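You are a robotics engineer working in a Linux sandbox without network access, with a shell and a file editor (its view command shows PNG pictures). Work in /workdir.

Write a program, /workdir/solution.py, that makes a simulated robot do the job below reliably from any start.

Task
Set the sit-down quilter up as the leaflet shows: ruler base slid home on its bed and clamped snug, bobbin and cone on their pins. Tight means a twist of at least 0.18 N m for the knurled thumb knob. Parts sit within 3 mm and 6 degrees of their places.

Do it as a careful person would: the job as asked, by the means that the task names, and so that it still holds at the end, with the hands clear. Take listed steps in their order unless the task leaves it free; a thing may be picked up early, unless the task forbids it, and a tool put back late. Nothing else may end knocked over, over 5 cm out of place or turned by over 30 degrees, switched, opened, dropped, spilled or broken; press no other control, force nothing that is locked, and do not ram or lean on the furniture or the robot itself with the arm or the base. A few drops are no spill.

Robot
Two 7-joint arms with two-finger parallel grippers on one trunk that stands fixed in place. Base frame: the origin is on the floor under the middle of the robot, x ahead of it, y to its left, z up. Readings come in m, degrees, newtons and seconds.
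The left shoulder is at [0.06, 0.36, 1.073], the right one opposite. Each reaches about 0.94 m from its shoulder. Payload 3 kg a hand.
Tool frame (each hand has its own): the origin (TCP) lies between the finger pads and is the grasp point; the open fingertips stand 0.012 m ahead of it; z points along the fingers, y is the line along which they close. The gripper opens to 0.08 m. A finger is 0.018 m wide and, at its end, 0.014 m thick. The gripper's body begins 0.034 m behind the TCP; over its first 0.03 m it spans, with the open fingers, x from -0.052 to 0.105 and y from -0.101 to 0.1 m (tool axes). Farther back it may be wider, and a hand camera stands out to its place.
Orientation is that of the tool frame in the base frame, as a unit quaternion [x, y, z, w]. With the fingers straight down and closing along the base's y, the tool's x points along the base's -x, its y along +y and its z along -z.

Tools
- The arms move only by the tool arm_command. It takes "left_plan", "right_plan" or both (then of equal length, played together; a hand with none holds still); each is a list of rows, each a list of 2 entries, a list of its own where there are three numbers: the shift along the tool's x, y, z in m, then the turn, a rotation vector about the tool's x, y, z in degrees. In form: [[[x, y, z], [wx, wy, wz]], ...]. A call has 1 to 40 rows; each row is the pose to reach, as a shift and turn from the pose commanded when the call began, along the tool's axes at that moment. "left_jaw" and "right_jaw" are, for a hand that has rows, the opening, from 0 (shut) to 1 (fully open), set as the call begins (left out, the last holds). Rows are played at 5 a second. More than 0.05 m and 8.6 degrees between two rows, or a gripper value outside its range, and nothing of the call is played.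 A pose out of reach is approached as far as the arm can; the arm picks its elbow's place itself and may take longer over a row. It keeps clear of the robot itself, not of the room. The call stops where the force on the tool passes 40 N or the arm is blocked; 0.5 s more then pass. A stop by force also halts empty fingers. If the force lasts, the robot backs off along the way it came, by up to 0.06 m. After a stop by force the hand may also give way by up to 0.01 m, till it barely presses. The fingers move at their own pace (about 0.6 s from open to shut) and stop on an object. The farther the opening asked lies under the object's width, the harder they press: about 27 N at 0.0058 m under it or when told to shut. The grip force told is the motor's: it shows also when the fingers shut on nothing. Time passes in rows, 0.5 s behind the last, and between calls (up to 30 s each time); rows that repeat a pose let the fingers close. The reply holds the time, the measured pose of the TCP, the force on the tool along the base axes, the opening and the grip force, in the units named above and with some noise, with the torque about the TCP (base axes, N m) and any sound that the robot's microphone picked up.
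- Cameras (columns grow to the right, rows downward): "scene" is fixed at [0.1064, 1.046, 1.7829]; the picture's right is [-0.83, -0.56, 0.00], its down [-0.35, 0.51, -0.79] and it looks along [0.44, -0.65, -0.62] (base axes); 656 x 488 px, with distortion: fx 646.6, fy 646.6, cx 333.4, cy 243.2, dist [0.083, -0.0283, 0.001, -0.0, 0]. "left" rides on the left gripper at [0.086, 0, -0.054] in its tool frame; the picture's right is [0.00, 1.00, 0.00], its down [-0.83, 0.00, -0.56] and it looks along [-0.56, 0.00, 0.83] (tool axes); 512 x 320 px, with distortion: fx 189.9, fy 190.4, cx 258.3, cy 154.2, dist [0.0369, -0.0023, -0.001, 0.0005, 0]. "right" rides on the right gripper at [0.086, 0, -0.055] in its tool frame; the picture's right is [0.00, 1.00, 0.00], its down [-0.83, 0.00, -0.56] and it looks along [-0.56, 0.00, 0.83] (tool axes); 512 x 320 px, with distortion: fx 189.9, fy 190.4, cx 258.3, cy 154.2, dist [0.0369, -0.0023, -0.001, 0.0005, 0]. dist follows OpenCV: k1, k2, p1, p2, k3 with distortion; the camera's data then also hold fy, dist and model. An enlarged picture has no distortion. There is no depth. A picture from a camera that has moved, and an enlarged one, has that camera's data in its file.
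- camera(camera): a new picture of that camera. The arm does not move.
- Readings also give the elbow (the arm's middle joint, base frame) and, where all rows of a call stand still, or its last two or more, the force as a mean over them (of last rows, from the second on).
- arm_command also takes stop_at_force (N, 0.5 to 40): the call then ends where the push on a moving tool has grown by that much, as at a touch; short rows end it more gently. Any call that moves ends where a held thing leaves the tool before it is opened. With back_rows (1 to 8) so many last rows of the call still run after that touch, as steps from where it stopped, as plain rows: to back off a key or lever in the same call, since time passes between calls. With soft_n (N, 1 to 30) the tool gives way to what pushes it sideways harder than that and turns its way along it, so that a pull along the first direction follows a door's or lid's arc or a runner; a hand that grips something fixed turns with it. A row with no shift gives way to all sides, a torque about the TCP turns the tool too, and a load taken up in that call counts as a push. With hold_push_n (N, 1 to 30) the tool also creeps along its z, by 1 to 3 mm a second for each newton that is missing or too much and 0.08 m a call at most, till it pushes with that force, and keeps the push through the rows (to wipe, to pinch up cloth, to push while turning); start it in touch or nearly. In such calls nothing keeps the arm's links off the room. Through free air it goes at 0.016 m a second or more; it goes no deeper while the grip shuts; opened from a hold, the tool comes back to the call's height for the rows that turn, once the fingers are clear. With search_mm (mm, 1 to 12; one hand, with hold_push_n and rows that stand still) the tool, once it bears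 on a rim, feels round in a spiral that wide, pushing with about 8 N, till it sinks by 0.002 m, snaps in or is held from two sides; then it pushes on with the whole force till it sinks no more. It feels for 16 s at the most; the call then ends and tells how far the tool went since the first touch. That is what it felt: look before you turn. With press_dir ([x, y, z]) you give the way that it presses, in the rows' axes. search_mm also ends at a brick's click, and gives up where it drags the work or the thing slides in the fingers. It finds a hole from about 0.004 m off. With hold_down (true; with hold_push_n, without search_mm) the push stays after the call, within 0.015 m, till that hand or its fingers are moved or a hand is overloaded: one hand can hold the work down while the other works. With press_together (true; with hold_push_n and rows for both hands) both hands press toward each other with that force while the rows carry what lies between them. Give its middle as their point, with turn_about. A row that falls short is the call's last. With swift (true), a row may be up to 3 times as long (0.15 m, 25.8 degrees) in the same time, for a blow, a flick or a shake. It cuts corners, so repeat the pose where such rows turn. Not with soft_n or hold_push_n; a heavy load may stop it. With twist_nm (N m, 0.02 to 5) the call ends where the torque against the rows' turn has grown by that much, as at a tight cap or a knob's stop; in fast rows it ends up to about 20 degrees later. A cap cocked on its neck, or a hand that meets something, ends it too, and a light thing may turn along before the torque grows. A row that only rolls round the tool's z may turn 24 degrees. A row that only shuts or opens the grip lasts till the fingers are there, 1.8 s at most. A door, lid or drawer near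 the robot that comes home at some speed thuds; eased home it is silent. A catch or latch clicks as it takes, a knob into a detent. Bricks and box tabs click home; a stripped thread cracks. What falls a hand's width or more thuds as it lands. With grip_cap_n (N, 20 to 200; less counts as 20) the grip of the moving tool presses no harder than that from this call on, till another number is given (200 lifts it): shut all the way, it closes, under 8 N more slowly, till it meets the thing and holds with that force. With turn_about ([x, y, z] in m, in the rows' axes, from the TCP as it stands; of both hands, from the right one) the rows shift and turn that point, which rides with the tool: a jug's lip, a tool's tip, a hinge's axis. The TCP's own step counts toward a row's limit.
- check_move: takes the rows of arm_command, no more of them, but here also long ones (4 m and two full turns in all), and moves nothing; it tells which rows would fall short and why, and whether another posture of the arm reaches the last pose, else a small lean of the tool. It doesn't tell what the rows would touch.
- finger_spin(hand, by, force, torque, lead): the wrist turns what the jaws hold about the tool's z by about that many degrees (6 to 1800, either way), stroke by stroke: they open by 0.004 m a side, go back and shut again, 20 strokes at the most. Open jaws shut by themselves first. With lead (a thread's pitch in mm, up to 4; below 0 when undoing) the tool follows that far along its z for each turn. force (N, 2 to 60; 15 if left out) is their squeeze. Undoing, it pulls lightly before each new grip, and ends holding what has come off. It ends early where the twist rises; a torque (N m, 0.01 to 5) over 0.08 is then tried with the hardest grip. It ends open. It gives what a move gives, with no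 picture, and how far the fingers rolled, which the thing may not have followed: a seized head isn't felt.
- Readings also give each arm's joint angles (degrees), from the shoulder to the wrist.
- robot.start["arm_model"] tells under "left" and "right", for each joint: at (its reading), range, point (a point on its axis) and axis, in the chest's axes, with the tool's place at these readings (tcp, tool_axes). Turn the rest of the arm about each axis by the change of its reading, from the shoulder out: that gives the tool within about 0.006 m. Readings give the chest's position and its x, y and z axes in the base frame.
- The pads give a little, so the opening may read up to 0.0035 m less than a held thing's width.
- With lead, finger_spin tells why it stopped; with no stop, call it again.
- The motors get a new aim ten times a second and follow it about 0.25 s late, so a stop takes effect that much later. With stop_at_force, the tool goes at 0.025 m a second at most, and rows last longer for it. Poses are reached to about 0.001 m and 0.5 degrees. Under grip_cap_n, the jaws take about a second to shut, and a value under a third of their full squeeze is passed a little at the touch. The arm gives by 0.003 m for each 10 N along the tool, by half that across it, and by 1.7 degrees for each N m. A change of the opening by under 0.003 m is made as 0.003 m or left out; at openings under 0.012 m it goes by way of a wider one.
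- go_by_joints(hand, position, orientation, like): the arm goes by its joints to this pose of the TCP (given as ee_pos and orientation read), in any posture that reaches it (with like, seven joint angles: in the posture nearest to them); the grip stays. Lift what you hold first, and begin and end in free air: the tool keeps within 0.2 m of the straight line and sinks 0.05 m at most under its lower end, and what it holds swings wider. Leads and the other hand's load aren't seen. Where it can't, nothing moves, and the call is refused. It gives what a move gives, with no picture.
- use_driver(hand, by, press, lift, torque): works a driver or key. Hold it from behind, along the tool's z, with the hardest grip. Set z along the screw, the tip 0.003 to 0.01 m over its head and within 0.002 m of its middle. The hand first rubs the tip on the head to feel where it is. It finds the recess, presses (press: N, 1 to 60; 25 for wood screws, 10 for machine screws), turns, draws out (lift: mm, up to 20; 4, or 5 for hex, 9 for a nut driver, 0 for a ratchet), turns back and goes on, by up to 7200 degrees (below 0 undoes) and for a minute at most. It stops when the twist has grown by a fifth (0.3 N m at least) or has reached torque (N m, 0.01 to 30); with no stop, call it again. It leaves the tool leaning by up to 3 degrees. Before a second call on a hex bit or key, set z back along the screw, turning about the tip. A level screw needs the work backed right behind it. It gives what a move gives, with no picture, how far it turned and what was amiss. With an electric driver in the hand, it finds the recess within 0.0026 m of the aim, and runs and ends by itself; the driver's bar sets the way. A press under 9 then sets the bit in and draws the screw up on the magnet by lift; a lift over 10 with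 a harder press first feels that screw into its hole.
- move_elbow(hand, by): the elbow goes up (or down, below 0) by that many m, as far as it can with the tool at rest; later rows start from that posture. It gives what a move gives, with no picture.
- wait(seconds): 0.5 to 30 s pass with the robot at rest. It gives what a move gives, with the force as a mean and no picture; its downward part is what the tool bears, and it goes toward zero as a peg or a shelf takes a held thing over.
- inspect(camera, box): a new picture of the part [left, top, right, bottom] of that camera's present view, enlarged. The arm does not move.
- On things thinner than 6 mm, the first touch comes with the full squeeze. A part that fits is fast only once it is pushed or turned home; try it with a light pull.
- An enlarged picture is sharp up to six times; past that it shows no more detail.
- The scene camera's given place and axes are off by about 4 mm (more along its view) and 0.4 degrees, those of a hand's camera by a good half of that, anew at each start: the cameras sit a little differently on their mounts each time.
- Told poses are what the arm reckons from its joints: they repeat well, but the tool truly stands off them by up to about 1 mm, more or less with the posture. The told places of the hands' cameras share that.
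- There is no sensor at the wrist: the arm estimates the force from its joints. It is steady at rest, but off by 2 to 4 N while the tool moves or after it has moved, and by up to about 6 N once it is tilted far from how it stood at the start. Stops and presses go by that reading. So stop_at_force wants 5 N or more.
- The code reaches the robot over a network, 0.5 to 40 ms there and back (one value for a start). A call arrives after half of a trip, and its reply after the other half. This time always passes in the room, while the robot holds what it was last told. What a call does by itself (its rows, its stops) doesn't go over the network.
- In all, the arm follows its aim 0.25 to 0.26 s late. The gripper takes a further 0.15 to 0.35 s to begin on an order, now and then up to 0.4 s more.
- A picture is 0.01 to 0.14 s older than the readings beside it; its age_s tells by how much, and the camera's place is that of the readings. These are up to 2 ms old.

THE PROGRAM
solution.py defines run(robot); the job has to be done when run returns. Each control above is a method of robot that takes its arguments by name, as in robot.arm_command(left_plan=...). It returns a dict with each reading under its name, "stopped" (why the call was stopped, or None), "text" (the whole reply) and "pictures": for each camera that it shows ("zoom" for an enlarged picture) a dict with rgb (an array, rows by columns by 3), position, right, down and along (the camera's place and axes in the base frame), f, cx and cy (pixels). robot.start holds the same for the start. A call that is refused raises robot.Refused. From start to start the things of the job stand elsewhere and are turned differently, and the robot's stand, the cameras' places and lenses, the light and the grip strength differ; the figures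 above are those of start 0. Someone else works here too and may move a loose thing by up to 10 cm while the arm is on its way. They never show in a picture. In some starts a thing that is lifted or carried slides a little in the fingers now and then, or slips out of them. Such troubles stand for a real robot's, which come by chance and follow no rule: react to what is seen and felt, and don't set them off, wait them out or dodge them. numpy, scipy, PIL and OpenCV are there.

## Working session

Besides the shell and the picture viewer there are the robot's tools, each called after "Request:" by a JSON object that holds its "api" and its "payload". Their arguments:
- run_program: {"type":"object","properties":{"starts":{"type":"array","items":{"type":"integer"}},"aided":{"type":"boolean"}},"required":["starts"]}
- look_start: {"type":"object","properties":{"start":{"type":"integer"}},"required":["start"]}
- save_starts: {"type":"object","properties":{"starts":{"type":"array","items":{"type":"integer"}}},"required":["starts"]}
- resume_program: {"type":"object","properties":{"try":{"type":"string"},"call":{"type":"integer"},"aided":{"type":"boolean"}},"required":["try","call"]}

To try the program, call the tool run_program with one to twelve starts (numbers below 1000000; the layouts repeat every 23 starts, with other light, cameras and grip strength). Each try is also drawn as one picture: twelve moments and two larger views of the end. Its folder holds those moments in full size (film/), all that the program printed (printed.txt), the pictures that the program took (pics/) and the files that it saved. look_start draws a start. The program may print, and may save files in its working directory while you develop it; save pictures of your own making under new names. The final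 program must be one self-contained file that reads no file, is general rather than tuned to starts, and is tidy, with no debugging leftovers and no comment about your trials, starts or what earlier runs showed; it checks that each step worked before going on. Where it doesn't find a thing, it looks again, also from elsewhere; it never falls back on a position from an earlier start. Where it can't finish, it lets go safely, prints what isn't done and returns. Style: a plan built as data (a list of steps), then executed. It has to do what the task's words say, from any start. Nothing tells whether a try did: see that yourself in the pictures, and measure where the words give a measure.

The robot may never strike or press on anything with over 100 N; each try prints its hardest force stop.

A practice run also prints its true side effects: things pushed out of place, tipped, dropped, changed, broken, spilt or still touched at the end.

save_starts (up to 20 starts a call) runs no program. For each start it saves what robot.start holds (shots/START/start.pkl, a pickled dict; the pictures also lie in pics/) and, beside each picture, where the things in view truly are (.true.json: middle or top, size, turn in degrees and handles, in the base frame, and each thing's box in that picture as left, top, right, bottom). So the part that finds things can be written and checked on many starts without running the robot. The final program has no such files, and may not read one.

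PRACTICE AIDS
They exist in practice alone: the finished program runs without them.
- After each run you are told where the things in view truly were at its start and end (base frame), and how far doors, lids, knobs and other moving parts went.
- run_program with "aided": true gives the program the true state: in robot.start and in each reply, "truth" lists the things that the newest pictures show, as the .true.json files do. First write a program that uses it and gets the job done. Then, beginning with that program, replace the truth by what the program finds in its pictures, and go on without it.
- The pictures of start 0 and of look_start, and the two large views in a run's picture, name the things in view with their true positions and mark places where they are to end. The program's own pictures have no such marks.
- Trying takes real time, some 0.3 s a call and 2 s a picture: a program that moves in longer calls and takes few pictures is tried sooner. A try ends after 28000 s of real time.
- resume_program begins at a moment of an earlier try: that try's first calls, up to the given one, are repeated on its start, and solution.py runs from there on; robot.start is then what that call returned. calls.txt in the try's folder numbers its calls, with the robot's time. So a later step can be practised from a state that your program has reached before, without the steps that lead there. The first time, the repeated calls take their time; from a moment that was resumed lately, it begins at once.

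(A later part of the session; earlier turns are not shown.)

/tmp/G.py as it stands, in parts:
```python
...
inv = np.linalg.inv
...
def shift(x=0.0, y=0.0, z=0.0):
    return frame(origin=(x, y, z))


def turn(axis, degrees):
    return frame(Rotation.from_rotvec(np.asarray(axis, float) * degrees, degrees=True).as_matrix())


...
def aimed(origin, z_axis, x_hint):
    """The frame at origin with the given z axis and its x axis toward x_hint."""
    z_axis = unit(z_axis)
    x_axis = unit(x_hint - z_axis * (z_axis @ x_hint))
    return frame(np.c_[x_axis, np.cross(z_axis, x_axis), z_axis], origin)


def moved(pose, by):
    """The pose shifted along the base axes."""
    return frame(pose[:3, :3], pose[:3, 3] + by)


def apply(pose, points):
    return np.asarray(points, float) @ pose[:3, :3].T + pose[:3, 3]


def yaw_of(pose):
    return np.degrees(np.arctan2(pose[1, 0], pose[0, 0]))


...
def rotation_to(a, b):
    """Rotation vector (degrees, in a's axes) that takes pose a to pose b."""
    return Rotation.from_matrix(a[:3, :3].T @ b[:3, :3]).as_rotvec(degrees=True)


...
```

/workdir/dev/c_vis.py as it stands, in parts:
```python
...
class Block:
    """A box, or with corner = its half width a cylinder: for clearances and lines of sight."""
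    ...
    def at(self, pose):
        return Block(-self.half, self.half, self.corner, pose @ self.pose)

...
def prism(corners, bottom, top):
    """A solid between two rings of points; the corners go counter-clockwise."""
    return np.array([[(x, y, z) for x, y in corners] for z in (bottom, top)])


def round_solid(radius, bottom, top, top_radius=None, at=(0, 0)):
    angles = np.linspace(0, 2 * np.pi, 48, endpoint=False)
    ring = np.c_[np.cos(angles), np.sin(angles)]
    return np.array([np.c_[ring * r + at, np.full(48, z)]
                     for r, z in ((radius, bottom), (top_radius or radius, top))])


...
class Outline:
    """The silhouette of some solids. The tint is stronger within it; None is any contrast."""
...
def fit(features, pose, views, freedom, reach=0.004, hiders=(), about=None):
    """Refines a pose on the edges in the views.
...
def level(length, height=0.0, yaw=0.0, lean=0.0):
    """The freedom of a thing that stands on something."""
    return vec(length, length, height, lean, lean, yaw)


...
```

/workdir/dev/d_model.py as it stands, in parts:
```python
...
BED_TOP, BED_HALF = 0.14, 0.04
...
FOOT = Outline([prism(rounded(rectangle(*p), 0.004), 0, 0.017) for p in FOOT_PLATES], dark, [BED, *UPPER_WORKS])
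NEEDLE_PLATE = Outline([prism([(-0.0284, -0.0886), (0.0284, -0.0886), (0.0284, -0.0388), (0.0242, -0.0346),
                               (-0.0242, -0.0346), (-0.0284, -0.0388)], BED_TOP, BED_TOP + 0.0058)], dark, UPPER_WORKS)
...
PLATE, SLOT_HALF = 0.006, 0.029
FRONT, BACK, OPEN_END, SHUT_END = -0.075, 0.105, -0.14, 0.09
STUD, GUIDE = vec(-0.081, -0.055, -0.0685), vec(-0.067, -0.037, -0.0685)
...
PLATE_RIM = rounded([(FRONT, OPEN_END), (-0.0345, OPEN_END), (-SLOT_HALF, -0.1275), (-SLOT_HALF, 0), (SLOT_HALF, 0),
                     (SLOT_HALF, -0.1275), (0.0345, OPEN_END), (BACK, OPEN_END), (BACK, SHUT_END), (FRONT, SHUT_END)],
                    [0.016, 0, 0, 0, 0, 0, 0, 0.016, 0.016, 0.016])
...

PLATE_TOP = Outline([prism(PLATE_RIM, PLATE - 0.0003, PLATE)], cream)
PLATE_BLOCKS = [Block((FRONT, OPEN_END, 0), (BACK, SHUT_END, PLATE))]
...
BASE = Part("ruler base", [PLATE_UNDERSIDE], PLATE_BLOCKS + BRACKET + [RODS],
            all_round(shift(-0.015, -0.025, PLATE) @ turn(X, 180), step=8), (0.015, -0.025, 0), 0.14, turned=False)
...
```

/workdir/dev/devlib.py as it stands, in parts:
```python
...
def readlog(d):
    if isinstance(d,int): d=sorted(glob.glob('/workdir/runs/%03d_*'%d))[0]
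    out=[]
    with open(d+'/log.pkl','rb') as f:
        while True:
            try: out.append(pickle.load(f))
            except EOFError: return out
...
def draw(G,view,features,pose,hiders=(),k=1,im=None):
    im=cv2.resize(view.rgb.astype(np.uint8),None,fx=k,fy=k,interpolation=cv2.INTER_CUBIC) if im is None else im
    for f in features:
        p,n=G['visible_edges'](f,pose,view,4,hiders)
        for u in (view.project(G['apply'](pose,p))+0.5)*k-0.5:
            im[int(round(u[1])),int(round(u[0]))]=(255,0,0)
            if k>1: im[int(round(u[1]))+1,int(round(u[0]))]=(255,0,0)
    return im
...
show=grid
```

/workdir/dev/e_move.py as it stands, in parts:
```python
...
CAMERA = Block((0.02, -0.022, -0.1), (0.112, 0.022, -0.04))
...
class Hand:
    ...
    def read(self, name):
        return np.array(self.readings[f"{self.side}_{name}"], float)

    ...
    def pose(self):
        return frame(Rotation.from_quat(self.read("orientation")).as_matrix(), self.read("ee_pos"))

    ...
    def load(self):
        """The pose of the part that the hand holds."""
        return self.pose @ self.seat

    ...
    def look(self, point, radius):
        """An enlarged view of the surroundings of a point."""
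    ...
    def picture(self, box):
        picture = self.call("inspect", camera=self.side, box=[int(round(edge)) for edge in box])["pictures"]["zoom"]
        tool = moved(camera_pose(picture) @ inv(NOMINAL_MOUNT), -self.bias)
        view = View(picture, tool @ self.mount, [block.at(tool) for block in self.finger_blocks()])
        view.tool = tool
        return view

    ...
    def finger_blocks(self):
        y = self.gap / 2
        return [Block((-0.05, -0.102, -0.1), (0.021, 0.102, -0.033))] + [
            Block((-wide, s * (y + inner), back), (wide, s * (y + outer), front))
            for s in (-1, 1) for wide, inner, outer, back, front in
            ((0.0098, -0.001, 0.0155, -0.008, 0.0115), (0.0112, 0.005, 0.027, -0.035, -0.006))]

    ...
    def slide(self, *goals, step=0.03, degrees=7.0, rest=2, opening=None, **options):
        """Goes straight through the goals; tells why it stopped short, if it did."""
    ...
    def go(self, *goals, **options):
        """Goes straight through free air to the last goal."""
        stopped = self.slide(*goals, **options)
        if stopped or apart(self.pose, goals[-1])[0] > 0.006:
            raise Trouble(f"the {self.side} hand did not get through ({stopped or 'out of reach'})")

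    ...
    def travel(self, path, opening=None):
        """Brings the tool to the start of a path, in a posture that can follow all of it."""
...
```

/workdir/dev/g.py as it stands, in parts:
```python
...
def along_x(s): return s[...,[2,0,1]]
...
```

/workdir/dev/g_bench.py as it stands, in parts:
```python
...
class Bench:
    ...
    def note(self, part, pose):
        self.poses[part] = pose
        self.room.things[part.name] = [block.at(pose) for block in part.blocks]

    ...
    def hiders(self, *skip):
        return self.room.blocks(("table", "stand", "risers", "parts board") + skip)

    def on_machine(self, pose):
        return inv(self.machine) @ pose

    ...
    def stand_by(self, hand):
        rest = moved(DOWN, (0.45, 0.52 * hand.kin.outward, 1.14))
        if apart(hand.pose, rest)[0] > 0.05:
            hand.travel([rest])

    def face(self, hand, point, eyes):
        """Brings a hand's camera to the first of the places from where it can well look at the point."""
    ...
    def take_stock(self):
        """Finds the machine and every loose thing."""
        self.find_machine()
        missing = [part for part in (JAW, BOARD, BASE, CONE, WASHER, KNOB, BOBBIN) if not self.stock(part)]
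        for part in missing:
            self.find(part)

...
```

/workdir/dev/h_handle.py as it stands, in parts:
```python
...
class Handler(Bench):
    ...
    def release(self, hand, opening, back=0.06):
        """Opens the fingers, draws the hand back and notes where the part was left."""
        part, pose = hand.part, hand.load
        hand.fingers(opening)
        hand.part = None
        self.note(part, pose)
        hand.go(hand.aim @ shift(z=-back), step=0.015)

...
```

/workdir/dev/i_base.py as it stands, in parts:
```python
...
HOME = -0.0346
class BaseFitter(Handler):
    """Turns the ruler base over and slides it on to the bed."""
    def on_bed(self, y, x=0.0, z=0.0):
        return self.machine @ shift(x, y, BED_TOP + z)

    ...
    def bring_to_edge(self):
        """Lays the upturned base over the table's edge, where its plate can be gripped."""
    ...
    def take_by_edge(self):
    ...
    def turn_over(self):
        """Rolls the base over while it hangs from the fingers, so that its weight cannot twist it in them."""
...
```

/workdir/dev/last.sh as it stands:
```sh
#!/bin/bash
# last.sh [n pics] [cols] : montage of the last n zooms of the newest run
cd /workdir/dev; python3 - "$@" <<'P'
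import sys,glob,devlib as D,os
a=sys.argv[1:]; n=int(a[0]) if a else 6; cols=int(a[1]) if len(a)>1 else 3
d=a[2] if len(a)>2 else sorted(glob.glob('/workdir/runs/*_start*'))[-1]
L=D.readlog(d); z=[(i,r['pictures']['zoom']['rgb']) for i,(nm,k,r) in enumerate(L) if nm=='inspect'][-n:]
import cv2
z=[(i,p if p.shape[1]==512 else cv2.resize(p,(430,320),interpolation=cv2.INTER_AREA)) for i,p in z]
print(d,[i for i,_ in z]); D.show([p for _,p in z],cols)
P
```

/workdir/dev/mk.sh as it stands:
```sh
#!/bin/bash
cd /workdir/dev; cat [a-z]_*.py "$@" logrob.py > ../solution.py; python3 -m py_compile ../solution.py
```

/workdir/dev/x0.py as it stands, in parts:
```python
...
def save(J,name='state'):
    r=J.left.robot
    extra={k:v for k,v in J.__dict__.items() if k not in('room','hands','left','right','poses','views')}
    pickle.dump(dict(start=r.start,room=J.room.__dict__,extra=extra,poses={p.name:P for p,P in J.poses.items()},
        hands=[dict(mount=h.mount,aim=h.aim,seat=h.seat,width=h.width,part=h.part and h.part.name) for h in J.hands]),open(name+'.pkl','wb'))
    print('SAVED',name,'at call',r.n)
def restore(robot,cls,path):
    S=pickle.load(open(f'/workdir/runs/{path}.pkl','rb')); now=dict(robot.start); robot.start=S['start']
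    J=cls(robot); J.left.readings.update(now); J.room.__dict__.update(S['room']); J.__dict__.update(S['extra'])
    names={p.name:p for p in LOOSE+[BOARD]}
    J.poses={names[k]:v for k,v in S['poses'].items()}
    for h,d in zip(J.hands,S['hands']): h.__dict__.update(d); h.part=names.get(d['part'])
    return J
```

View /workdir/pics/a.png

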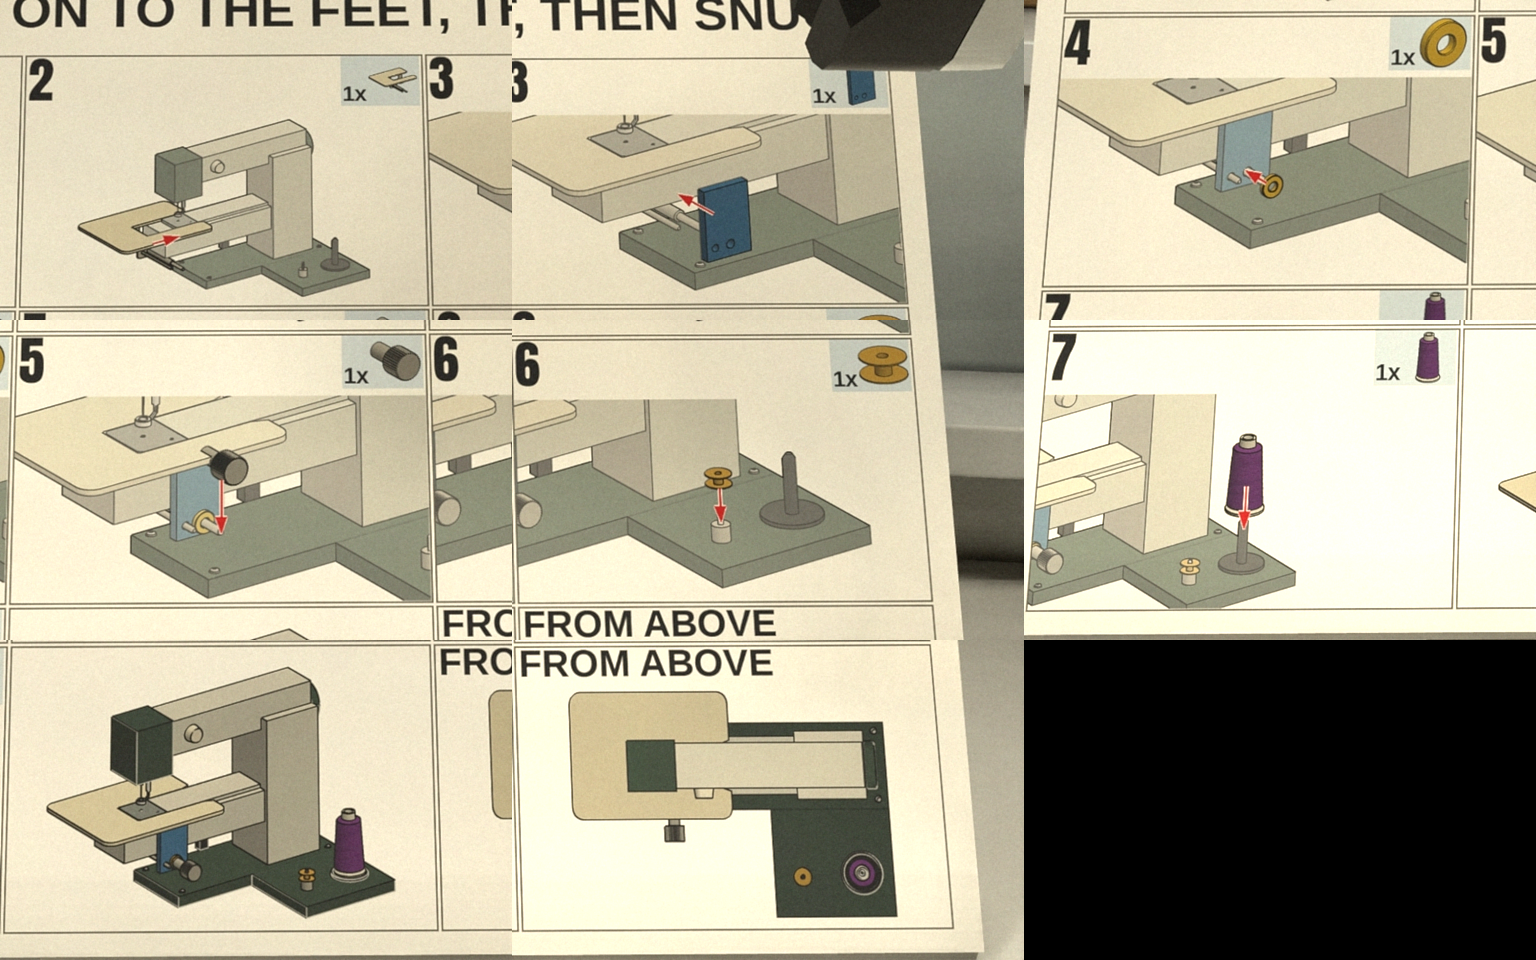

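```bash
cd /workdir/dev; cat > e11.py <<'E'
def run(robot):
    J=BaseFitter(robot)
    J.take_stock()
    print('M',J.machine[:3,3],yaw_of(J.machine),J.table_front,{p.name:np.round(J.on_machine(P)[:3,3],4) for p,P in J.poses.items()})
    J.bring_to_edge(); save(J,"edge"); J.take_by_edge(); J.turn_over()
    point=apply(J.machine,(0,0,BED_TOP))
    print(J.face(J.right,point,[apply(J.machine,e) for e in [(-0.13,-0.06,0.40),(-0.17,-0.1,0.40),(-0.2,-0.14,0.38)]]))
    J.right.look(point,0.16); J.right.look(point,0.06)
    J.left.look(point,1)
    save(J)
E
./mk.sh x0.py e11.py
```

```text
(no output)
```

Request:
{"api": "run_program", "payload": {"starts": [0]}}

```text
start 0: the program ran to its end; ended at 39 s after 30 calls; force stops 0; side effects: none; picture: runs/016_start0/film.png
truly, at the start (base frame, m): slotted ruler base middle [0.759, 0.491, 0.783], turned 82.0 degrees; clamp jaw middle [0.649, 0.255, 0.761], turned -62.0 degrees; thrust washer middle [0.68, 0.195, 0.758], turned -62.0 degrees; brass bobbin middle [0.618, 0.018, 0.745], turned -83.0 degrees; quilting thread cone middle [0.682, -0.239, 0.79], turned 164.0 degrees; knurled thumb knob middle [0.704, 0.149, 0.772], turned -62.0 degrees
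truly, at the end (base frame, m): slotted ruler base middle [0.59, 0.477, 0.783], turned 140.0 degrees; clamp jaw middle [0.649, 0.255, 0.761], turned -62.0 degrees; thrust washer middle [0.68, 0.195, 0.758], turned -62.0 degrees; brass bobbin middle [0.618, 0.018, 0.745], turned -83.0 degrees; quilting thread cone middle [0.682, -0.239, 0.79], turned 164.0 degrees; knurled thumb knob middle [0.704, 0.149, 0.772], turned -62.0 degrees; small ribbed board middle [0.675, 0.206, 0.75], turned -62.0 degrees; black plug middle [0.658, -0.542, 0.747], turned 90.0 degrees; black plug middle [0.658, -0.458, 0.747], turned 90.0 degrees
cpu 7 _pickle.PicklingError: Can't pickle <class '<run_path>.Block'>: import of module '<run_path>' failed
```

```bash
cd /workdir/dev; python3 - <<'E'
s=open('x0.py').read()
s=s.replace("room=J.room.__dict__,","room={k:[(b.half,b.corner,b.pose) for b in v] for k,v in J.room.things.items()},front=J.room.table_front,")
s=s.replace("J.room.__dict__.update(S['room']);","J.room.things={k:[Block(-h,h,c,p) for h,c,p in v] for k,v in S['room'].items()}; J.room.table_front=S['front'];")
s=s.replace("if k not in('room','hands','left','right','poses','views')}","if k not in('room','hands','left','right','poses','views')}\n    extra['done']=[p.name for p in extra.get('done',[])]")
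s=s.replace("    J.poses={names[k]","    J.done=[names[k] for k in J.done]\n    J.poses={names[k]")
open('x0.py','w').write(s)
E
./mk.sh x0.py e11.py
```

```text
(no output)
```

Request:
{"api": "run_program", "payload": {"starts": [0]}}

```text
start 0: the program ran to its end; ended at 93 s after 73 calls; force stops 0; side effects: rb base is still touched; picture: runs/017_start0/film.png
truly, at the start (base frame, m): slotted ruler base middle [0.759, 0.491, 0.783], turned 82.0 degrees; clamp jaw middle [0.649, 0.255, 0.761], turned -62.0 degrees; thrust washer middle [0.68, 0.195, 0.758], turned -62.0 degrees; brass bobbin middle [0.618, 0.018, 0.745], turned -83.0 degrees; quilting thread cone middle [0.682, -0.239, 0.79], turned 164.0 degrees; knurled thumb knob middle [0.704, 0.149, 0.772], turned -62.0 degrees
truly, at the end (base frame, m): slotted ruler base middle [0.842, 0.335, 0.844], turned -90.0 degrees; clamp jaw middle [0.649, 0.255, 0.761], turned -62.0 degrees; thrust washer middle [0.68, 0.195, 0.758], turned -62.0 degrees; brass bobbin middle [0.618, 0.018, 0.745], turned -83.0 degrees; quilting thread cone middle [0.682, -0.239, 0.79], turned 164.0 degrees; knurled thumb knob middle [0.704, 0.149, 0.772], turned -62.0 degrees; small ribbed board middle [0.675, 0.206, 0.75], turned -62.0 degrees; leaflet middle [1.07, 0.375, 0.873], turned -82.0 degrees
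cpu 8 SAVED state at call 73
```

```bash
cd /workdir/dev; tail -n +12 $(ls -d ../runs/*_start* | tail -1)/trace.txt | cut -c1-200; ./last.sh 3 3
```

```text
  close ruler base 0.94 0.81 [ 0.0001 -0.     -0.    ]
[21] arm l6 t22 [0.7554,0.5134,0.8141] F[0.57,-0.68,-0.59] M[-0.01,0.23,0.13] g0.0471/0.0 q[-14,48,2,86,-2,46,-20] {'stop_at_force': 12} 
[22] arm l6 t24 [0.7553,0.5135,0.8141] F[0.54,-0.26,0.08] M[-0.25,0.32,0.22] g0.0268/26.4 q[-14,48,2,86,-2,46,-20] {'left_jaw': 0.0} 
[23] arm l5 t25 [0.755,0.5137,0.8337] F[0.11,0.85,-5.08] M[0.03,0.19,0.06] g0.0268/27.1 q[-14,46,2,86,-2,48,-20]  
[24] arm l5 t27 [0.7554,0.5133,0.8838] F[0.75,-0.13,-4.88] M[0.19,0.13,0.13] g0.0268/26.4 q[-14,41,2,87,-2,53,-20]  
[25] arm l14 t30 [0.5683,0.4862,0.8648] F[0.44,0.36,-3.74] M[-0.02,0.19,0.37] g0.0268/27.4 q[-5,16,-8,133,5,32,32]  
[26] arm l5 t31 [0.5688,0.4857,0.8265] F[0.69,0.43,-4.49] M[-0.05,0.16,0.28] g0.0268/26.9 q[-6,21,-8,132,6,27,31]  
[27] arm l6 t33 [0.5685,0.4861,0.8138] F[0.12,1.01,-2.67] M[0.15,0.06,0.23] g0.0268/27.1 q[-6,23,-7,132,7,25,31] {'stop_at_force': 10} 
[28] arm l6 t36 [0.5682,0.4861,0.8137] F[0.44,0.7,-0.52] M[-0.1,-0.04,0.11] g0.0499/0.0 q[-6,23,-7,132,7,25,31] {'left_jaw': 0.625} 
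[29] arm l12 t38 [0.5681,0.4861,0.9635] F[0.21,0.21,-1.27] M[-0.03,0.15,0.07] g0.0499/0.1 q[-4,4,-10,131,1,45,35]  
SAVED edge at call 30
[31] go_ l0 t40 [0.5681,0.4857,0.9939] F[1.4,0.9,-0.9] M[-0.09,0.13,0.19] g0.0499/0.0 q[-4,1,-10,129,0,49,36]  
[32] go_ l0 t42 [0.4574,0.4527,0.8726] F[-0.7,0.5,-1.0] M[0.05,0.1,0.13] g0.0499/0.0 q[10,11,-10,139,-38,62,57]  
[33] go_ l0 t43 [0.4218,0.461,0.8439] F[0.0,-1.4,-2.4] M[0.33,0.13,0.15] g0.0499/0.0 q[22,21,-9,148,-75,75,79]  
[34] go_ l0 t45 [0.4467,0.3929,0.8231] F[-0.1,-1.0,-2.1] M[0.03,-0.28,0.1] g0.0499/0.1 q[38,32,-11,157,-112,88,100]  
[35] go_ l0 t46 [0.5064,0.3931,0.7428] F[-0.2,-1.8,-2.4] M[-0.07,-0.29,0.09] g0.0499/0.1 q[34,49,-11,140,-114,86,101]  
[36] arm l3 t47 [0.5066,0.3934,0.7428] F[-0.54,-1.71,-1.91] M[-0.08,-0.25,0.03] g0.0359/0.0 q[34,49,-11,140,-114,86,101] {'left_jaw': 0.45} 
[37] arm l9 t50 [0.5441,0.4253,0.7424] F[-0.59,-1.35,-3.04] M[0.08,-0.43,0.07] g0.0359/0.0 q[31,51,-15,136,-120,83,100] {'stop_at_force': 12} 
[38] arm l3 t51 [0.5448,0.4259,0.7437] F[-0.22,-1.57,-3.32] M[0.08,-0.48,0.1] g0.0359/0.0 q[31,50,-15,136,-120,83,100]  
[39] arm l3 t52 [0.5449,0.4257,0.7426] F[0.14,-1.11,-2.82] M[0.0,-0.41,0.11] g0.0359/0.0 q[31,51,-15,135,-120,83,100]  
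[40] arm l6 t55 [0.5449,0.4257,0.7431] F[0.13,-1.68,-1.18] M[0.0,-0.35,0.13] g0.0059/26.7 q[31,51,-15,135,-120,83,100] {'left_jaw': 0.0} 
[41] arm l9 t57 [0.5446,0.4249,0.7926] F[-0.62,-0.86,-7.42] M[-0.13,-0.18,-0.16] g0.0059/27.3 q[32,41,-17,142,-122,81,97]  
[42] go_ l0 t59 [0.5853,0.4296,0.8258] F[0.7,-0.7,-6.4] M[-0.09,-0.1,0.14] g0.0059/27.1 q[8,28,-1,139,-125,67,82]  
[43] go_ l0 t60 [0.6268,0.4335,0.8589] F[-0.4,-0.9,-7.0] M[-0.12,-0.1,0.0] g0.0059/26.6 q[-22,24,24,132,-116,55,64]  
[44] go_ l0 t62 [0.6674,0.4376,0.8929] F[0.8,-0.4,-5.6] M[-0.23,0.01,0.2] g0.0059/26.5 q[-48,31,50,123,-100,53,42]  
[45] go_ l0 t63 [0.7085,0.4415,0.9262] F[0.8,0.9,-5.2] M[-0.3,0.14,0.1] g0.0059/26.8 q[-48,34,50,112,-76,52,23]  
[46] go_ l0 t64 [0.7502,0.4458,0.9594] F[0.2,-0.1,-5.1] M[-0.23,0.03,0.16] g0.0059/26.8 q[-43,40,49,95,-54,62,6]  
[47] go_ l0 t65 [0.7503,0.4461,0.9602] F[0.7,0.0,-5.4] M[-0.04,0.12,0.15] g0.0059/26.8 q[-42,39,48,94,-53,61,-10]  
[48] go_ l0 t66 [0.7504,0.4461,0.9598] F[0.8,0.6,-5.2] M[-0.11,0.21,0.14] g0.0059/27.0 q[-39,37,43,95,-49,59,-26]  
[49] go_ l0 t67 [0.7503,0.4455,0.9597] F[1.3,0.0,-4.3] M[-0.09,0.14,0.24] g0.0059/27.5 q[-38,37,42,95,-49,59,-41]  
[50] go_ l0 t68 [0.7506,0.4451,0.9596] F[1.2,0.3,-5.2] M[-0.08,0.23,0.27] g0.0059/26.9 q[-34,34,36,96,-44,56,-58]  
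[51] go_ l0 t70 [0.7502,0.446,0.9601] F[0.8,-0.3,-4.7] M[-0.07,0.13,0.18] g0.0059/27.2 q[-33,34,35,96,-44,56,-73]  
[52] go_ l0 t70 [0.7501,0.4456,0.9602] F[0.0,-0.2,-4.9] M[-0.04,0.1,0.13] g0.0059/27.3 q[-31,33,33,96,-42,56,-89]  
[53] go_ l0 t72 [0.7499,0.4458,0.9606] F[1.1,0.0,-4.6] M[-0.02,0.31,0.18] g0.0059/27.0 q[-27,32,27,96,-38,54,-106]  
[54] go_ l0 t73 [0.7501,0.4463,0.9598] F[1.6,0.7,-5.0] M[-0.02,0.34,0.14] g0.0059/27.4 q[-25,31,24,96,-37,54,-122]  
[55] go_ l0 t74 [0.7501,0.4465,0.9598] F[0.5,1.1,-4.9] M[-0.26,0.13,0.15] g0.0059/27.0 q[-22,31,22,96,-35,52,-138]  
[56] go_ l0 t75 [0.7504,0.4458,0.9601] F[1.7,1.3,-5.0] M[-0.1,0.35,0.02] g0.0059/26.9 q[-20,30,19,96,-34,52,-154]  
[57] go_ l0 t76 [0.7504,0.4459,0.9597] F[0.6,-0.5,-4.8] M[0.06,0.06,0.17] g0.0059/26.9 q[-12,29,10,97,-28,50,-171]  
[58] go_ l0 t77 [0.7503,0.446,0.9601] F[0.3,0.5,-3.5] M[-0.15,0.31,0.05] g0.0059/26.9 q[-6,29,2,97,-23,49,-189]  
[59] go_ l0 t78 [0.7501,0.4364,0.9462] F[0.8,0.1,-4.5] M[-0.17,0.32,0.14] g0.0059/26.9 q[7,28,-10,103,-38,40,-176]  
[60] go_ l0 t79 [0.7497,0.4262,0.9298] F[0.7,0.5,-4.8] M[-0.24,0.14,0.16] g0.0059/27.1 q[21,31,-24,106,-56,36,-158]  
[61] go_ l0 t80 [0.7498,0.4159,0.9155] F[-0.1,0.3,-6.7] M[-0.18,0.11,0.01] g0.0059/27.3 q[35,38,-36,107,-71,36,-140]  
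[62] go_ l0 t81 [0.7503,0.4066,0.9009] F[0.4,0.1,-6.0] M[-0.2,0.17,0.14] g0.0059/26.4 q[45,47,-44,106,-80,42,-126]  
[63] go_ l0 t82 [0.7503,0.3956,0.8863] F[1.1,-1.8,-7.2] M[-0.13,-0.01,0.28] g0.0059/26.8 q[50,56,-46,104,-86,51,-116]  
[64] go_ l0 t84 [0.758,0.3748,0.8857] F[0.3,-0.1,-7.7] M[-0.13,-0.3,0.08] g0.0059/27.0 q[49,52,-44,108,-108,48,-102]  
[65] go_ l0 t85 [0.7661,0.3538,0.8859] F[0.4,-1.0,-6.3] M[-0.35,-0.05,-0.03] g0.0059/26.3 q[50,52,-46,110,-129,46,-87]  
[66] go_ l0 t86 [0.7737,0.3334,0.8856] F[-0.2,-0.3,-6.1] M[-0.24,-0.09,-0.08] g0.0059/27.0 q[54,55,-50,111,-149,49,-69]  
[67] go_ r0 t88 [0.6416,-0.3692,1.1744] F[0.5,-0.8,0.1] M[0.03,0.07,0.03] g0.0801/0.0 q[6,0,-7,104,2,70,3]  
[68] go_ r0 t90 [0.7474,-0.1216,1.1419] F[0.0,-0.5,-2.0] M[-0.02,-0.02,-0.04] g0.0801/0.0 q[15,26,2,75,11,70,22]  
[69] go_ r0 t91 [0.74,0.1143,1.0789] F[-0.1,-0.4,-0.3] M[0.15,-0.06,0.25] g0.0801/0.1 q[24,52,10,46,22,68,41]  
[70] arm r3 t93 [0.7414,0.1146,1.0784] F[-0.65,-0.84,0.01] M[0.05,-0.1,0.37] g0.0801/0.1 q[24,52,10,45,21,69,41]  
True
SAVED state at call 73
/workdir/runs/017_start0 [71, 72, 73]
```

View /workdir/pics/a.png

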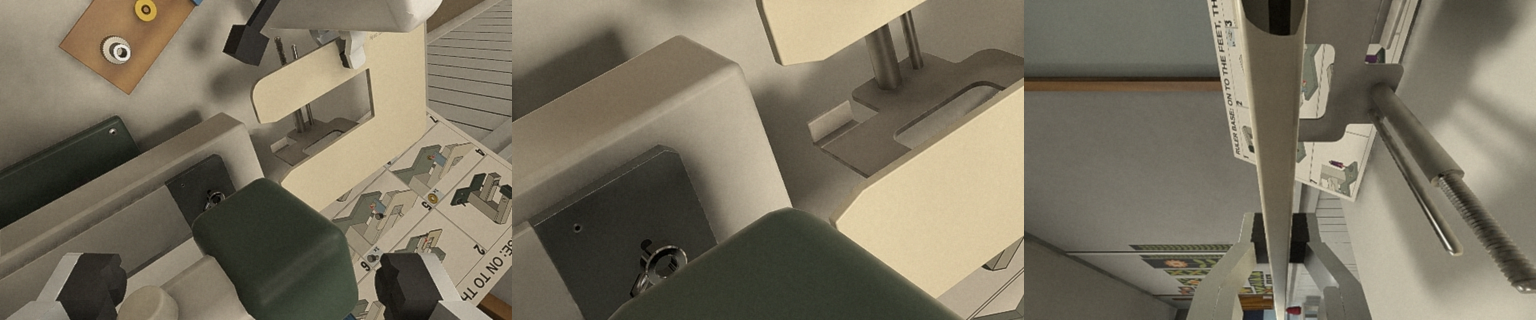

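View /workdir/runs/017_start0/film.png

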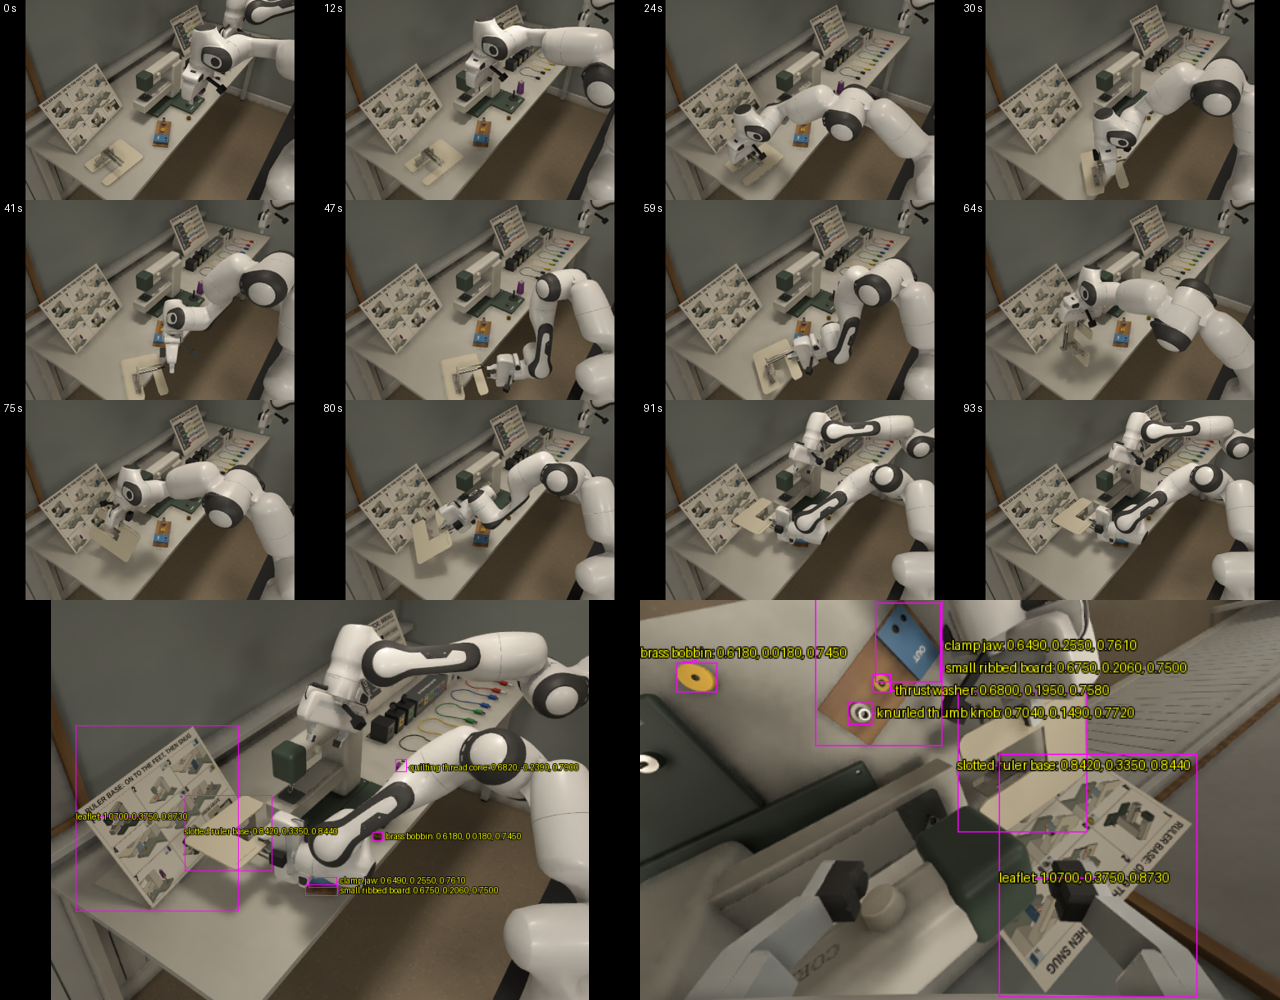

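```bash
cd /workdir/dev; cat >> g.py <<'E'
exec(open('/workdir/dev/x0.py').read())
def revive(path,cls=None):
    d=glob.glob('/workdir/runs/'+path.split('/')[0]+'_*')[0]; L=D.readlog(d)
    S=pickle.load(open(d+'/'+path.split('/')[1]+'.pkl','rb'))
    return L,lambda n:restore(types.SimpleNamespace(start=state_at(L,n)),cls or BaseFitter,d.split('/')[-1]+'/'+path.split('/')[1])
def state_at(L,n):
    s={}
    for _,_,r in L[:n+1]: s.update(r)
    return s
def view_at(J,L,n):
    h=getattr(J,L[n][1]['camera']); old=dict(h.readings); h.readings.update(state_at(L,n))
    h.call=lambda *a,**k:L[n][2]; v=h.picture([0,0,1,1]); del h.call; h.readings.update(old); return v
E
cat > t32.py <<'E'
exec(open('g.py').read())
L,mk=revive('017/state'); J=mk(73)
V=[view_at(J,L,n) for n in (71,72,73)]
base=J.left.load; print(J.on_machine(base)[:3,3],rotation_to(J.machine,base))
hid=[b.at(J.left.pose) for b in J.left.finger_blocks()+[CAMERA]]+J.hiders()
m,s=fit([NEEDLE_PLATE],J.machine,V[:2],level(0.004,0,0),0.004); print(s,J.on_machine(m)[:3,3])
m2,s=fit([NEEDLE_PLATE,FOOT],J.machine,V[:2],level(0.004,0,.3),0.004); print(s,J.on_machine(m2)[:3,3],rotation_to(J.machine,m2))
for fr in (level(0.006,0.0,4,0),level(0.006,0.0005,4,0.5)):
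  b,s=fit([PLATE_TOP],base,V[:2],fr,0.006,hid,about=shift(*J.left.pose[:3,3])); print(s,(inv(m)@b)[:3,3],rotation_to(m,b))
PL=Outline([prism(PLATE_RIM,0,PLATE)],cream)
STUDS=Outline([along_x(round_solid(0.004,-0.081,-0.05,at=STUD[1:])),along_x(round_solid(0.007,-0.035,0.04,at=STUD[1:])),along_x(round_solid(0.003,-0.067,0.04,at=GUIDE[1:]))],None)
b2,s=fit([STUDS],base,V[2:],level(0.004,0.001,2,1),0.003,about=shift(*J.left.pose[:3,3])); print(s,J.on_machine(b2)[:3,3],rotation_to(J.machine,b2))
ims=[D.draw(G,v,[NEEDLE_PLATE],m,k=2) for v in V[:2]]
ims=[D.draw(G,v,[PLATE_TOP],b,hid,k=2,im=im) for v,im in zip(V,ims)]+[D.draw(G,V[2],[STUDS,PL],base,k=2)]
D.show(ims[1:],2)
E
python3 t32.py
```

```text
[0.0004 0.155  0.1427] [ 0.0521  0.062  -0.0117]
1.0 [-0.001   0.0024 -0.    ]
1.0 [-0.0009  0.0024 -0.    ] [ 0.      0.     -0.1027]
0.6134037 [-0.0007  0.1507  0.1427] [ 0.0525  0.0617 -0.6446]
0.7120019 [0.0004 0.1505 0.1421] [-0.1988  0.3974 -0.7684]
0.5871752 [-0.0002  0.1561  0.1425] [0.139  0.0689 0.8208]
```

View /workdir/pics/a.png

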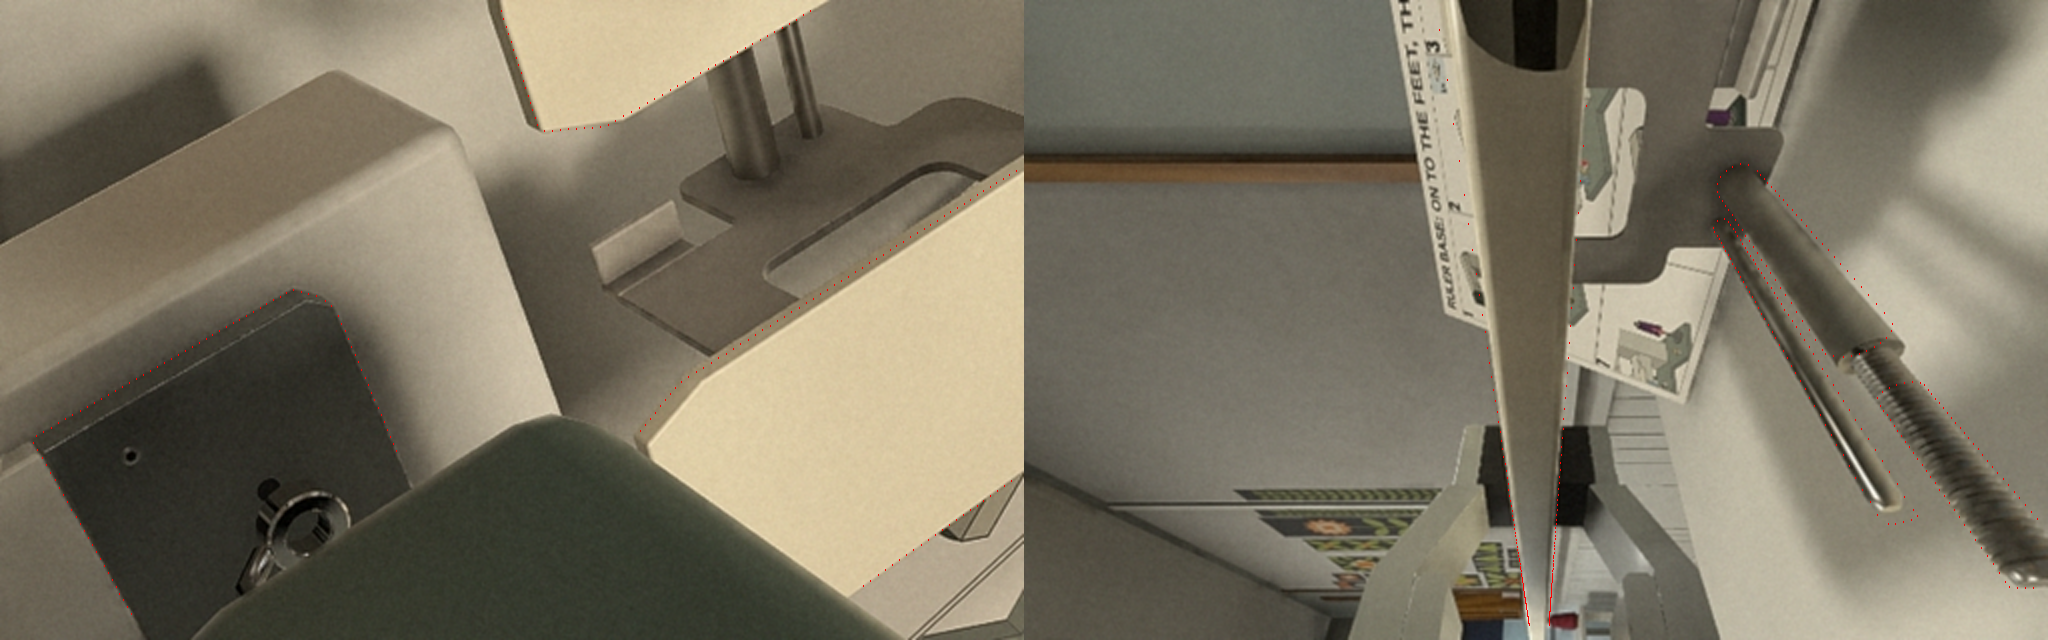

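```bash
cd /workdir/dev; cat >> t32.py <<'E'
for fr in (level(0.006,0.0,4,0),level(0.006,0.0005,4,0.5)):
  b,s=fit([PL],base,V[:2],fr,0.006,hid,about=shift(*J.left.pose[:3,3])); print(s,(inv(m)@b)[:3,3],rotation_to(m,b))
  b,s=fit([PL],base,V[:1],fr,0.006,hid,about=shift(*J.left.pose[:3,3])); print(s,(inv(m)@b)[:3,3],rotation_to(m,b))
b,s=fit([PL],base,V[2:],level(0.0002,0.001,0.1,1),0.002,about=shift(*J.left.pose[:3,3])); print(s,J.on_machine(b)[:3,3],rotation_to(J.machine,b))
E
python3 t32.py | tail -5
python3 - <<'E'
s=open('/workdir/dev/d_model.py').read()
s=s.replace("PLATE_TOP = Outline([prism(PLATE_RIM, PLATE - 0.0003, PLATE)], cream)","PLATE_OUTLINE = Outline([prism(PLATE_RIM, 0, PLATE)], cream)")
open('/workdir/dev/d_model.py','w').write(s)
E
cat > e12.py <<'E'
def run(robot):
    J=restore(robot,BaseFitter,'017_start0/state'); L,R=J.left,J.right
    def sight():
        point=apply(J.machine,(0,0,BED_TOP)); base=L.load
        V=[R.look(point,0.16),R.look(point,0.06)]
        hid=[b.at(L.pose) for b in L.finger_blocks()+[CAMERA]]+J.hiders()
        m,s=fit([NEEDLE_PLATE],J.machine,V,level(0.004,0,0),0.004,[b.at(base) for b in PLATE_BLOCKS] if J.on_machine(base)[1,3]>0.11 else [])
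        b,s2=fit([PLATE_OUTLINE],base,V,level(0.006,0.0005,4,0.5),0.006,hid,about=shift(*L.pose[:3,3]))
        print('sight',s,J.on_machine(m)[:3,3],s2,(inv(m)@b)[:3,3],rotation_to(m,b),'aim',J.on_machine(base)[:3,3])
        return J.machine@inv(m)@b
    L.seat=inv(L.pose)@sight()
    for y in (0.13,0.09,0.05,0.01):
        print(L.slide(J.on_bed(y,0.0005,0.002)@inv(L.seat),step=0.005,stop_at_force=10))
        if y in(0.13,0.01): sight()
    L.slide(J.on_bed(0.01,0.0,0.0)@inv(L.seat),step=0.005,stop_at_force=10)
    J.release(L,0.03,0.05)
    R.look(apply(J.machine,(0,0,BED_TOP)),0.16); L.look(J.machine[:3,3],1)
    save(J)
E
./mk.sh x0.py e12.py
```

```text
0.6810857 [-0.002   0.1544  0.1427] [0.0517 0.0624 0.7396]
0.5587714 [-0.0016  0.1515  0.1427] [0.0519 0.0622 0.4245]
0.73114944 [-0.0002  0.153   0.1418] [-0.5899  0.5005 -0.3496]
0.73850006 [-0.0008  0.1516  0.1419] [-0.3372  0.4676 -0.1567]
0.5350532 [0.0004 0.155  0.1431] [ 0.4984  0.1741 -0.0105]
```

Request:
{"api": "resume_program", "payload": {"try": "runs/017_start0", "call": 73}}

```text
start 0: the program ran to its end; ended at 108 s after 15 calls; force stops 0; side effects: none; picture: runs/018_start0/film.png
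truly, at the start (base frame, m): slotted ruler base middle [0.759, 0.491, 0.783], turned 82.0 degrees; clamp jaw middle [0.649, 0.255, 0.761], turned -62.0 degrees; thrust washer middle [0.68, 0.195, 0.758], turned -62.0 degrees; brass bobbin middle [0.618, 0.018, 0.745], turned -83.0 degrees; quilting thread cone middle [0.682, -0.239, 0.79], turned 164.0 degrees; knurled thumb knob middle [0.704, 0.149, 0.772], turned -62.0 degrees
truly, at the end (base frame, m): slotted ruler base middle [0.843, 0.191, 0.842], turned -91.0 degrees; clamp jaw middle [0.649, 0.255, 0.761], turned -62.0 degrees; thrust washer middle [0.68, 0.195, 0.758], turned -62.0 degrees; brass bobbin middle [0.618, 0.018, 0.745], turned -83.0 degrees; quilting thread cone middle [0.682, -0.239, 0.79], turned 164.0 degrees; knurled thumb knob middle [0.704, 0.148, 0.772], turned -58.0 degrees; small ribbed board middle [0.675, 0.206, 0.75], turned -62.0 degrees; leaflet middle [1.07, 0.375, 0.873], turned -82.0 degrees
cpu 0 SAVED state at call 15
```

```bash
cd /workdir/dev; cat $(ls -d ../runs/*_start* | tail -1)/trace.txt | cut -c1-200; ./last.sh 6 3
```

```text
sight 1.0 [-0.0008  0.002  -0.    ] 0.70942134 [-0.0014  0.1543  0.1424] [0.001  0.2408 0.5274] aim [0.0005 0.155  0.1427]
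[3] arm l7 t95 [0.7759,0.3092,0.8849] F[-0.45,-1.31,-7.8] M[-0.34,-0.08,0.07] g0.0059/26.9 q[55,55,-49,110,-147,48,-70] {'stop_at_force': 10} 
None
sight 0.9916667 [-0.0007  0.0021 -0.    ] 0.7339673 [0.002  0.1282 0.1413] [-0.6475  0.2487 -0.6454] aim [0.0007 0.13   0.1415]
[6] arm l10 t98 [0.7754,0.2695,0.8844] F[0.38,-0.32,-6.79] M[-0.29,-0.11,-0.03] g0.0059/26.9 q[57,55,-48,109,-143,47,-75] {'stop_at_force': 10} 
None
[7] arm l10 t100 [0.7751,0.2288,0.8845] F[-0.79,-0.3,-6.67] M[-0.3,-0.05,-0.16] g0.0059/26.7 q[59,55,-47,107,-138,46,-79] {'stop_at_force': 10} 
None
[8] arm l11 t103 [0.7744,0.1891,0.8844] F[-2.26,-0.95,-7.21] M[-0.15,-0.08,0.03] g0.0059/27.1 q[60,55,-46,104,-133,44,-84] {'stop_at_force': 10} 
None
sight 0.9528732 [ 0.0026  0.0021 -0.    ] 0.8023297 [-0.0029  0.0069  0.141 ] [-0.5257  0.1072 -0.6375] aim [-0.0006  0.0099  0.1411]
[11] arm l3 t104 [0.7745,0.1892,0.8829] F[-1.09,-1.54,-4.44] M[-0.15,-0.15,0.13] g0.0059/26.9 q[60,56,-46,104,-132,45,-84] {'stop_at_force': 10} 
[12] arm l6 t106 [0.7744,0.1893,0.8829] F[0.04,-1.78,-2.84] M[-0.08,-0.41,0.16] g0.0299/0.0 q[60,56,-46,104,-133,45,-84] {'left_jaw': 0.375} 
[13] arm l6 t108 [0.7256,0.1814,0.8826] F[1.05,-1.87,-2.77] M[-0.16,-0.56,0.06] g0.0299/0.1 q[67,52,-47,114,-131,48,-83]  
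SAVED state at call 15
/workdir/runs/018_start0 [4, 5, 9, 10, 14, 15]
```

View /workdir/pics/a.png

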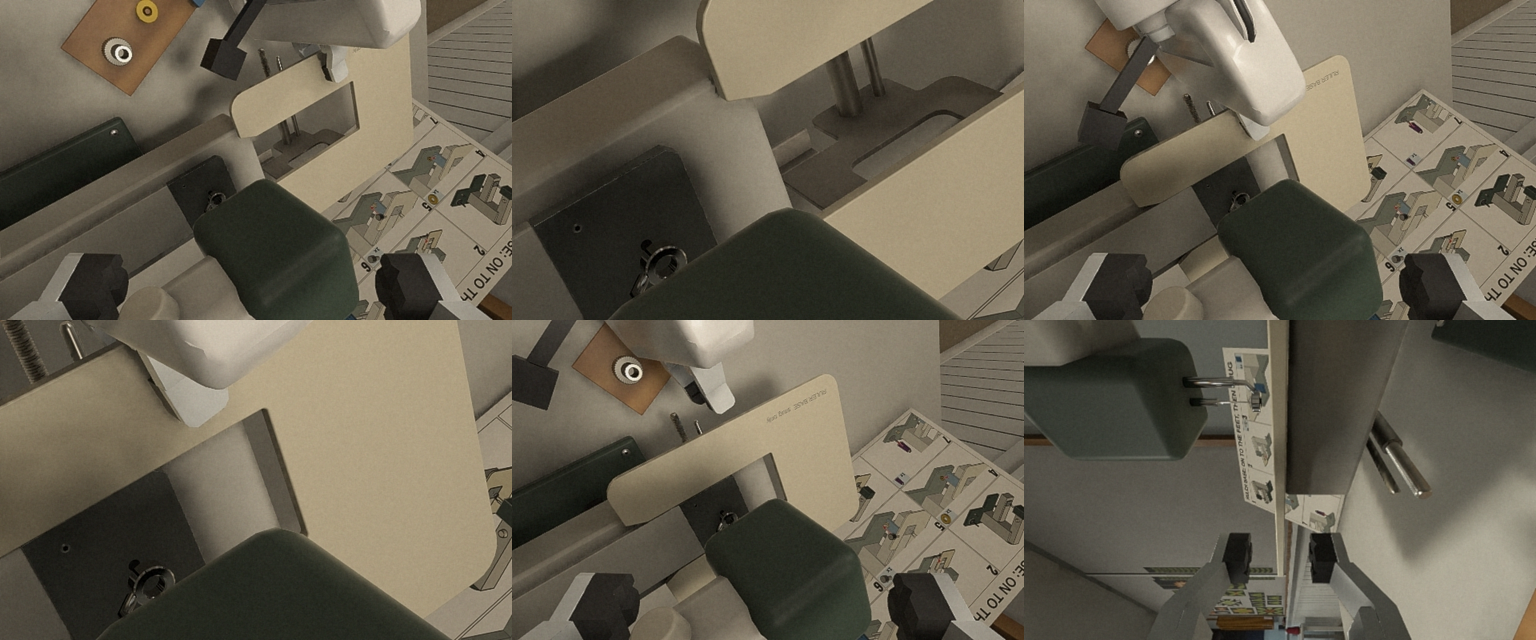

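```bash
cd /workdir/dev; python3 - <<'E'
s=open('/workdir/dev/d_model.py').read()
s=s.replace("PLATE_OUTLINE = Outline([prism(PLATE_RIM, 0, PLATE)], cream)","PLATE_TOP = Outline([prism(PLATE_RIM, 0, PLATE)], cream, keep=lambda points: points[:, 2] > PLATE - 1e-4)")
open('/workdir/dev/d_model.py','w').write(s)
E
cat > e13.py <<'E'
def run(robot):
    J=restore(robot,BaseFitter,'018_start0/state'); L,R=J.left,J.right
    J.stand_by(R)
    P=lambda y,z=0: J.machine@shift(0,y+SHUT_END+0.009,BED_TOP+0.007+z)@aimed((0,0,0),-Z,Y)
    L.go(moved(L.aim,(-0.02,0.05,0.03)))
    path=[P(0.025,0.04),P(0.025),P(HOME),P(HOME+0.01,0.05)]
    L.travel(path,0.04); L.go(path[1])
    print(L.slide(P(HOME+0.004),step=0.005,stop_at_force=10))
    print(L.slide(P(HOME-0.004),step=0.001,stop_at_force=7)); print('touch',J.on_machine(L.pose)[:3,3]-J.on_machine(P(HOME))[:3,3])
    L.go(P(HOME+0.01),path[3]); J.note(BASE,J.on_bed(HOME))
    J.stand_by(L)
    tip=apply(J.on_bed(HOME),STUD)
    for pitch,yaw,back in ((20,0,0.10),(20,0,0.04),(20,25,0.05),(20,-25,0.05)):
        T=shift(*tip)@turn(Z,yaw)@aimed((0,0,0),X,Z)@turn(Y,-pitch)@shift(0,0,-back)
        R.travel([moved(T,0.02*Z)],0.08); R.look(tip+(0.02,0.008,0.0),0.06); R.look(tip+(0.015,0.008,0),0.025)
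    save(J)
E
./mk.sh x0.py e13.py
```

```text
(no output)
```

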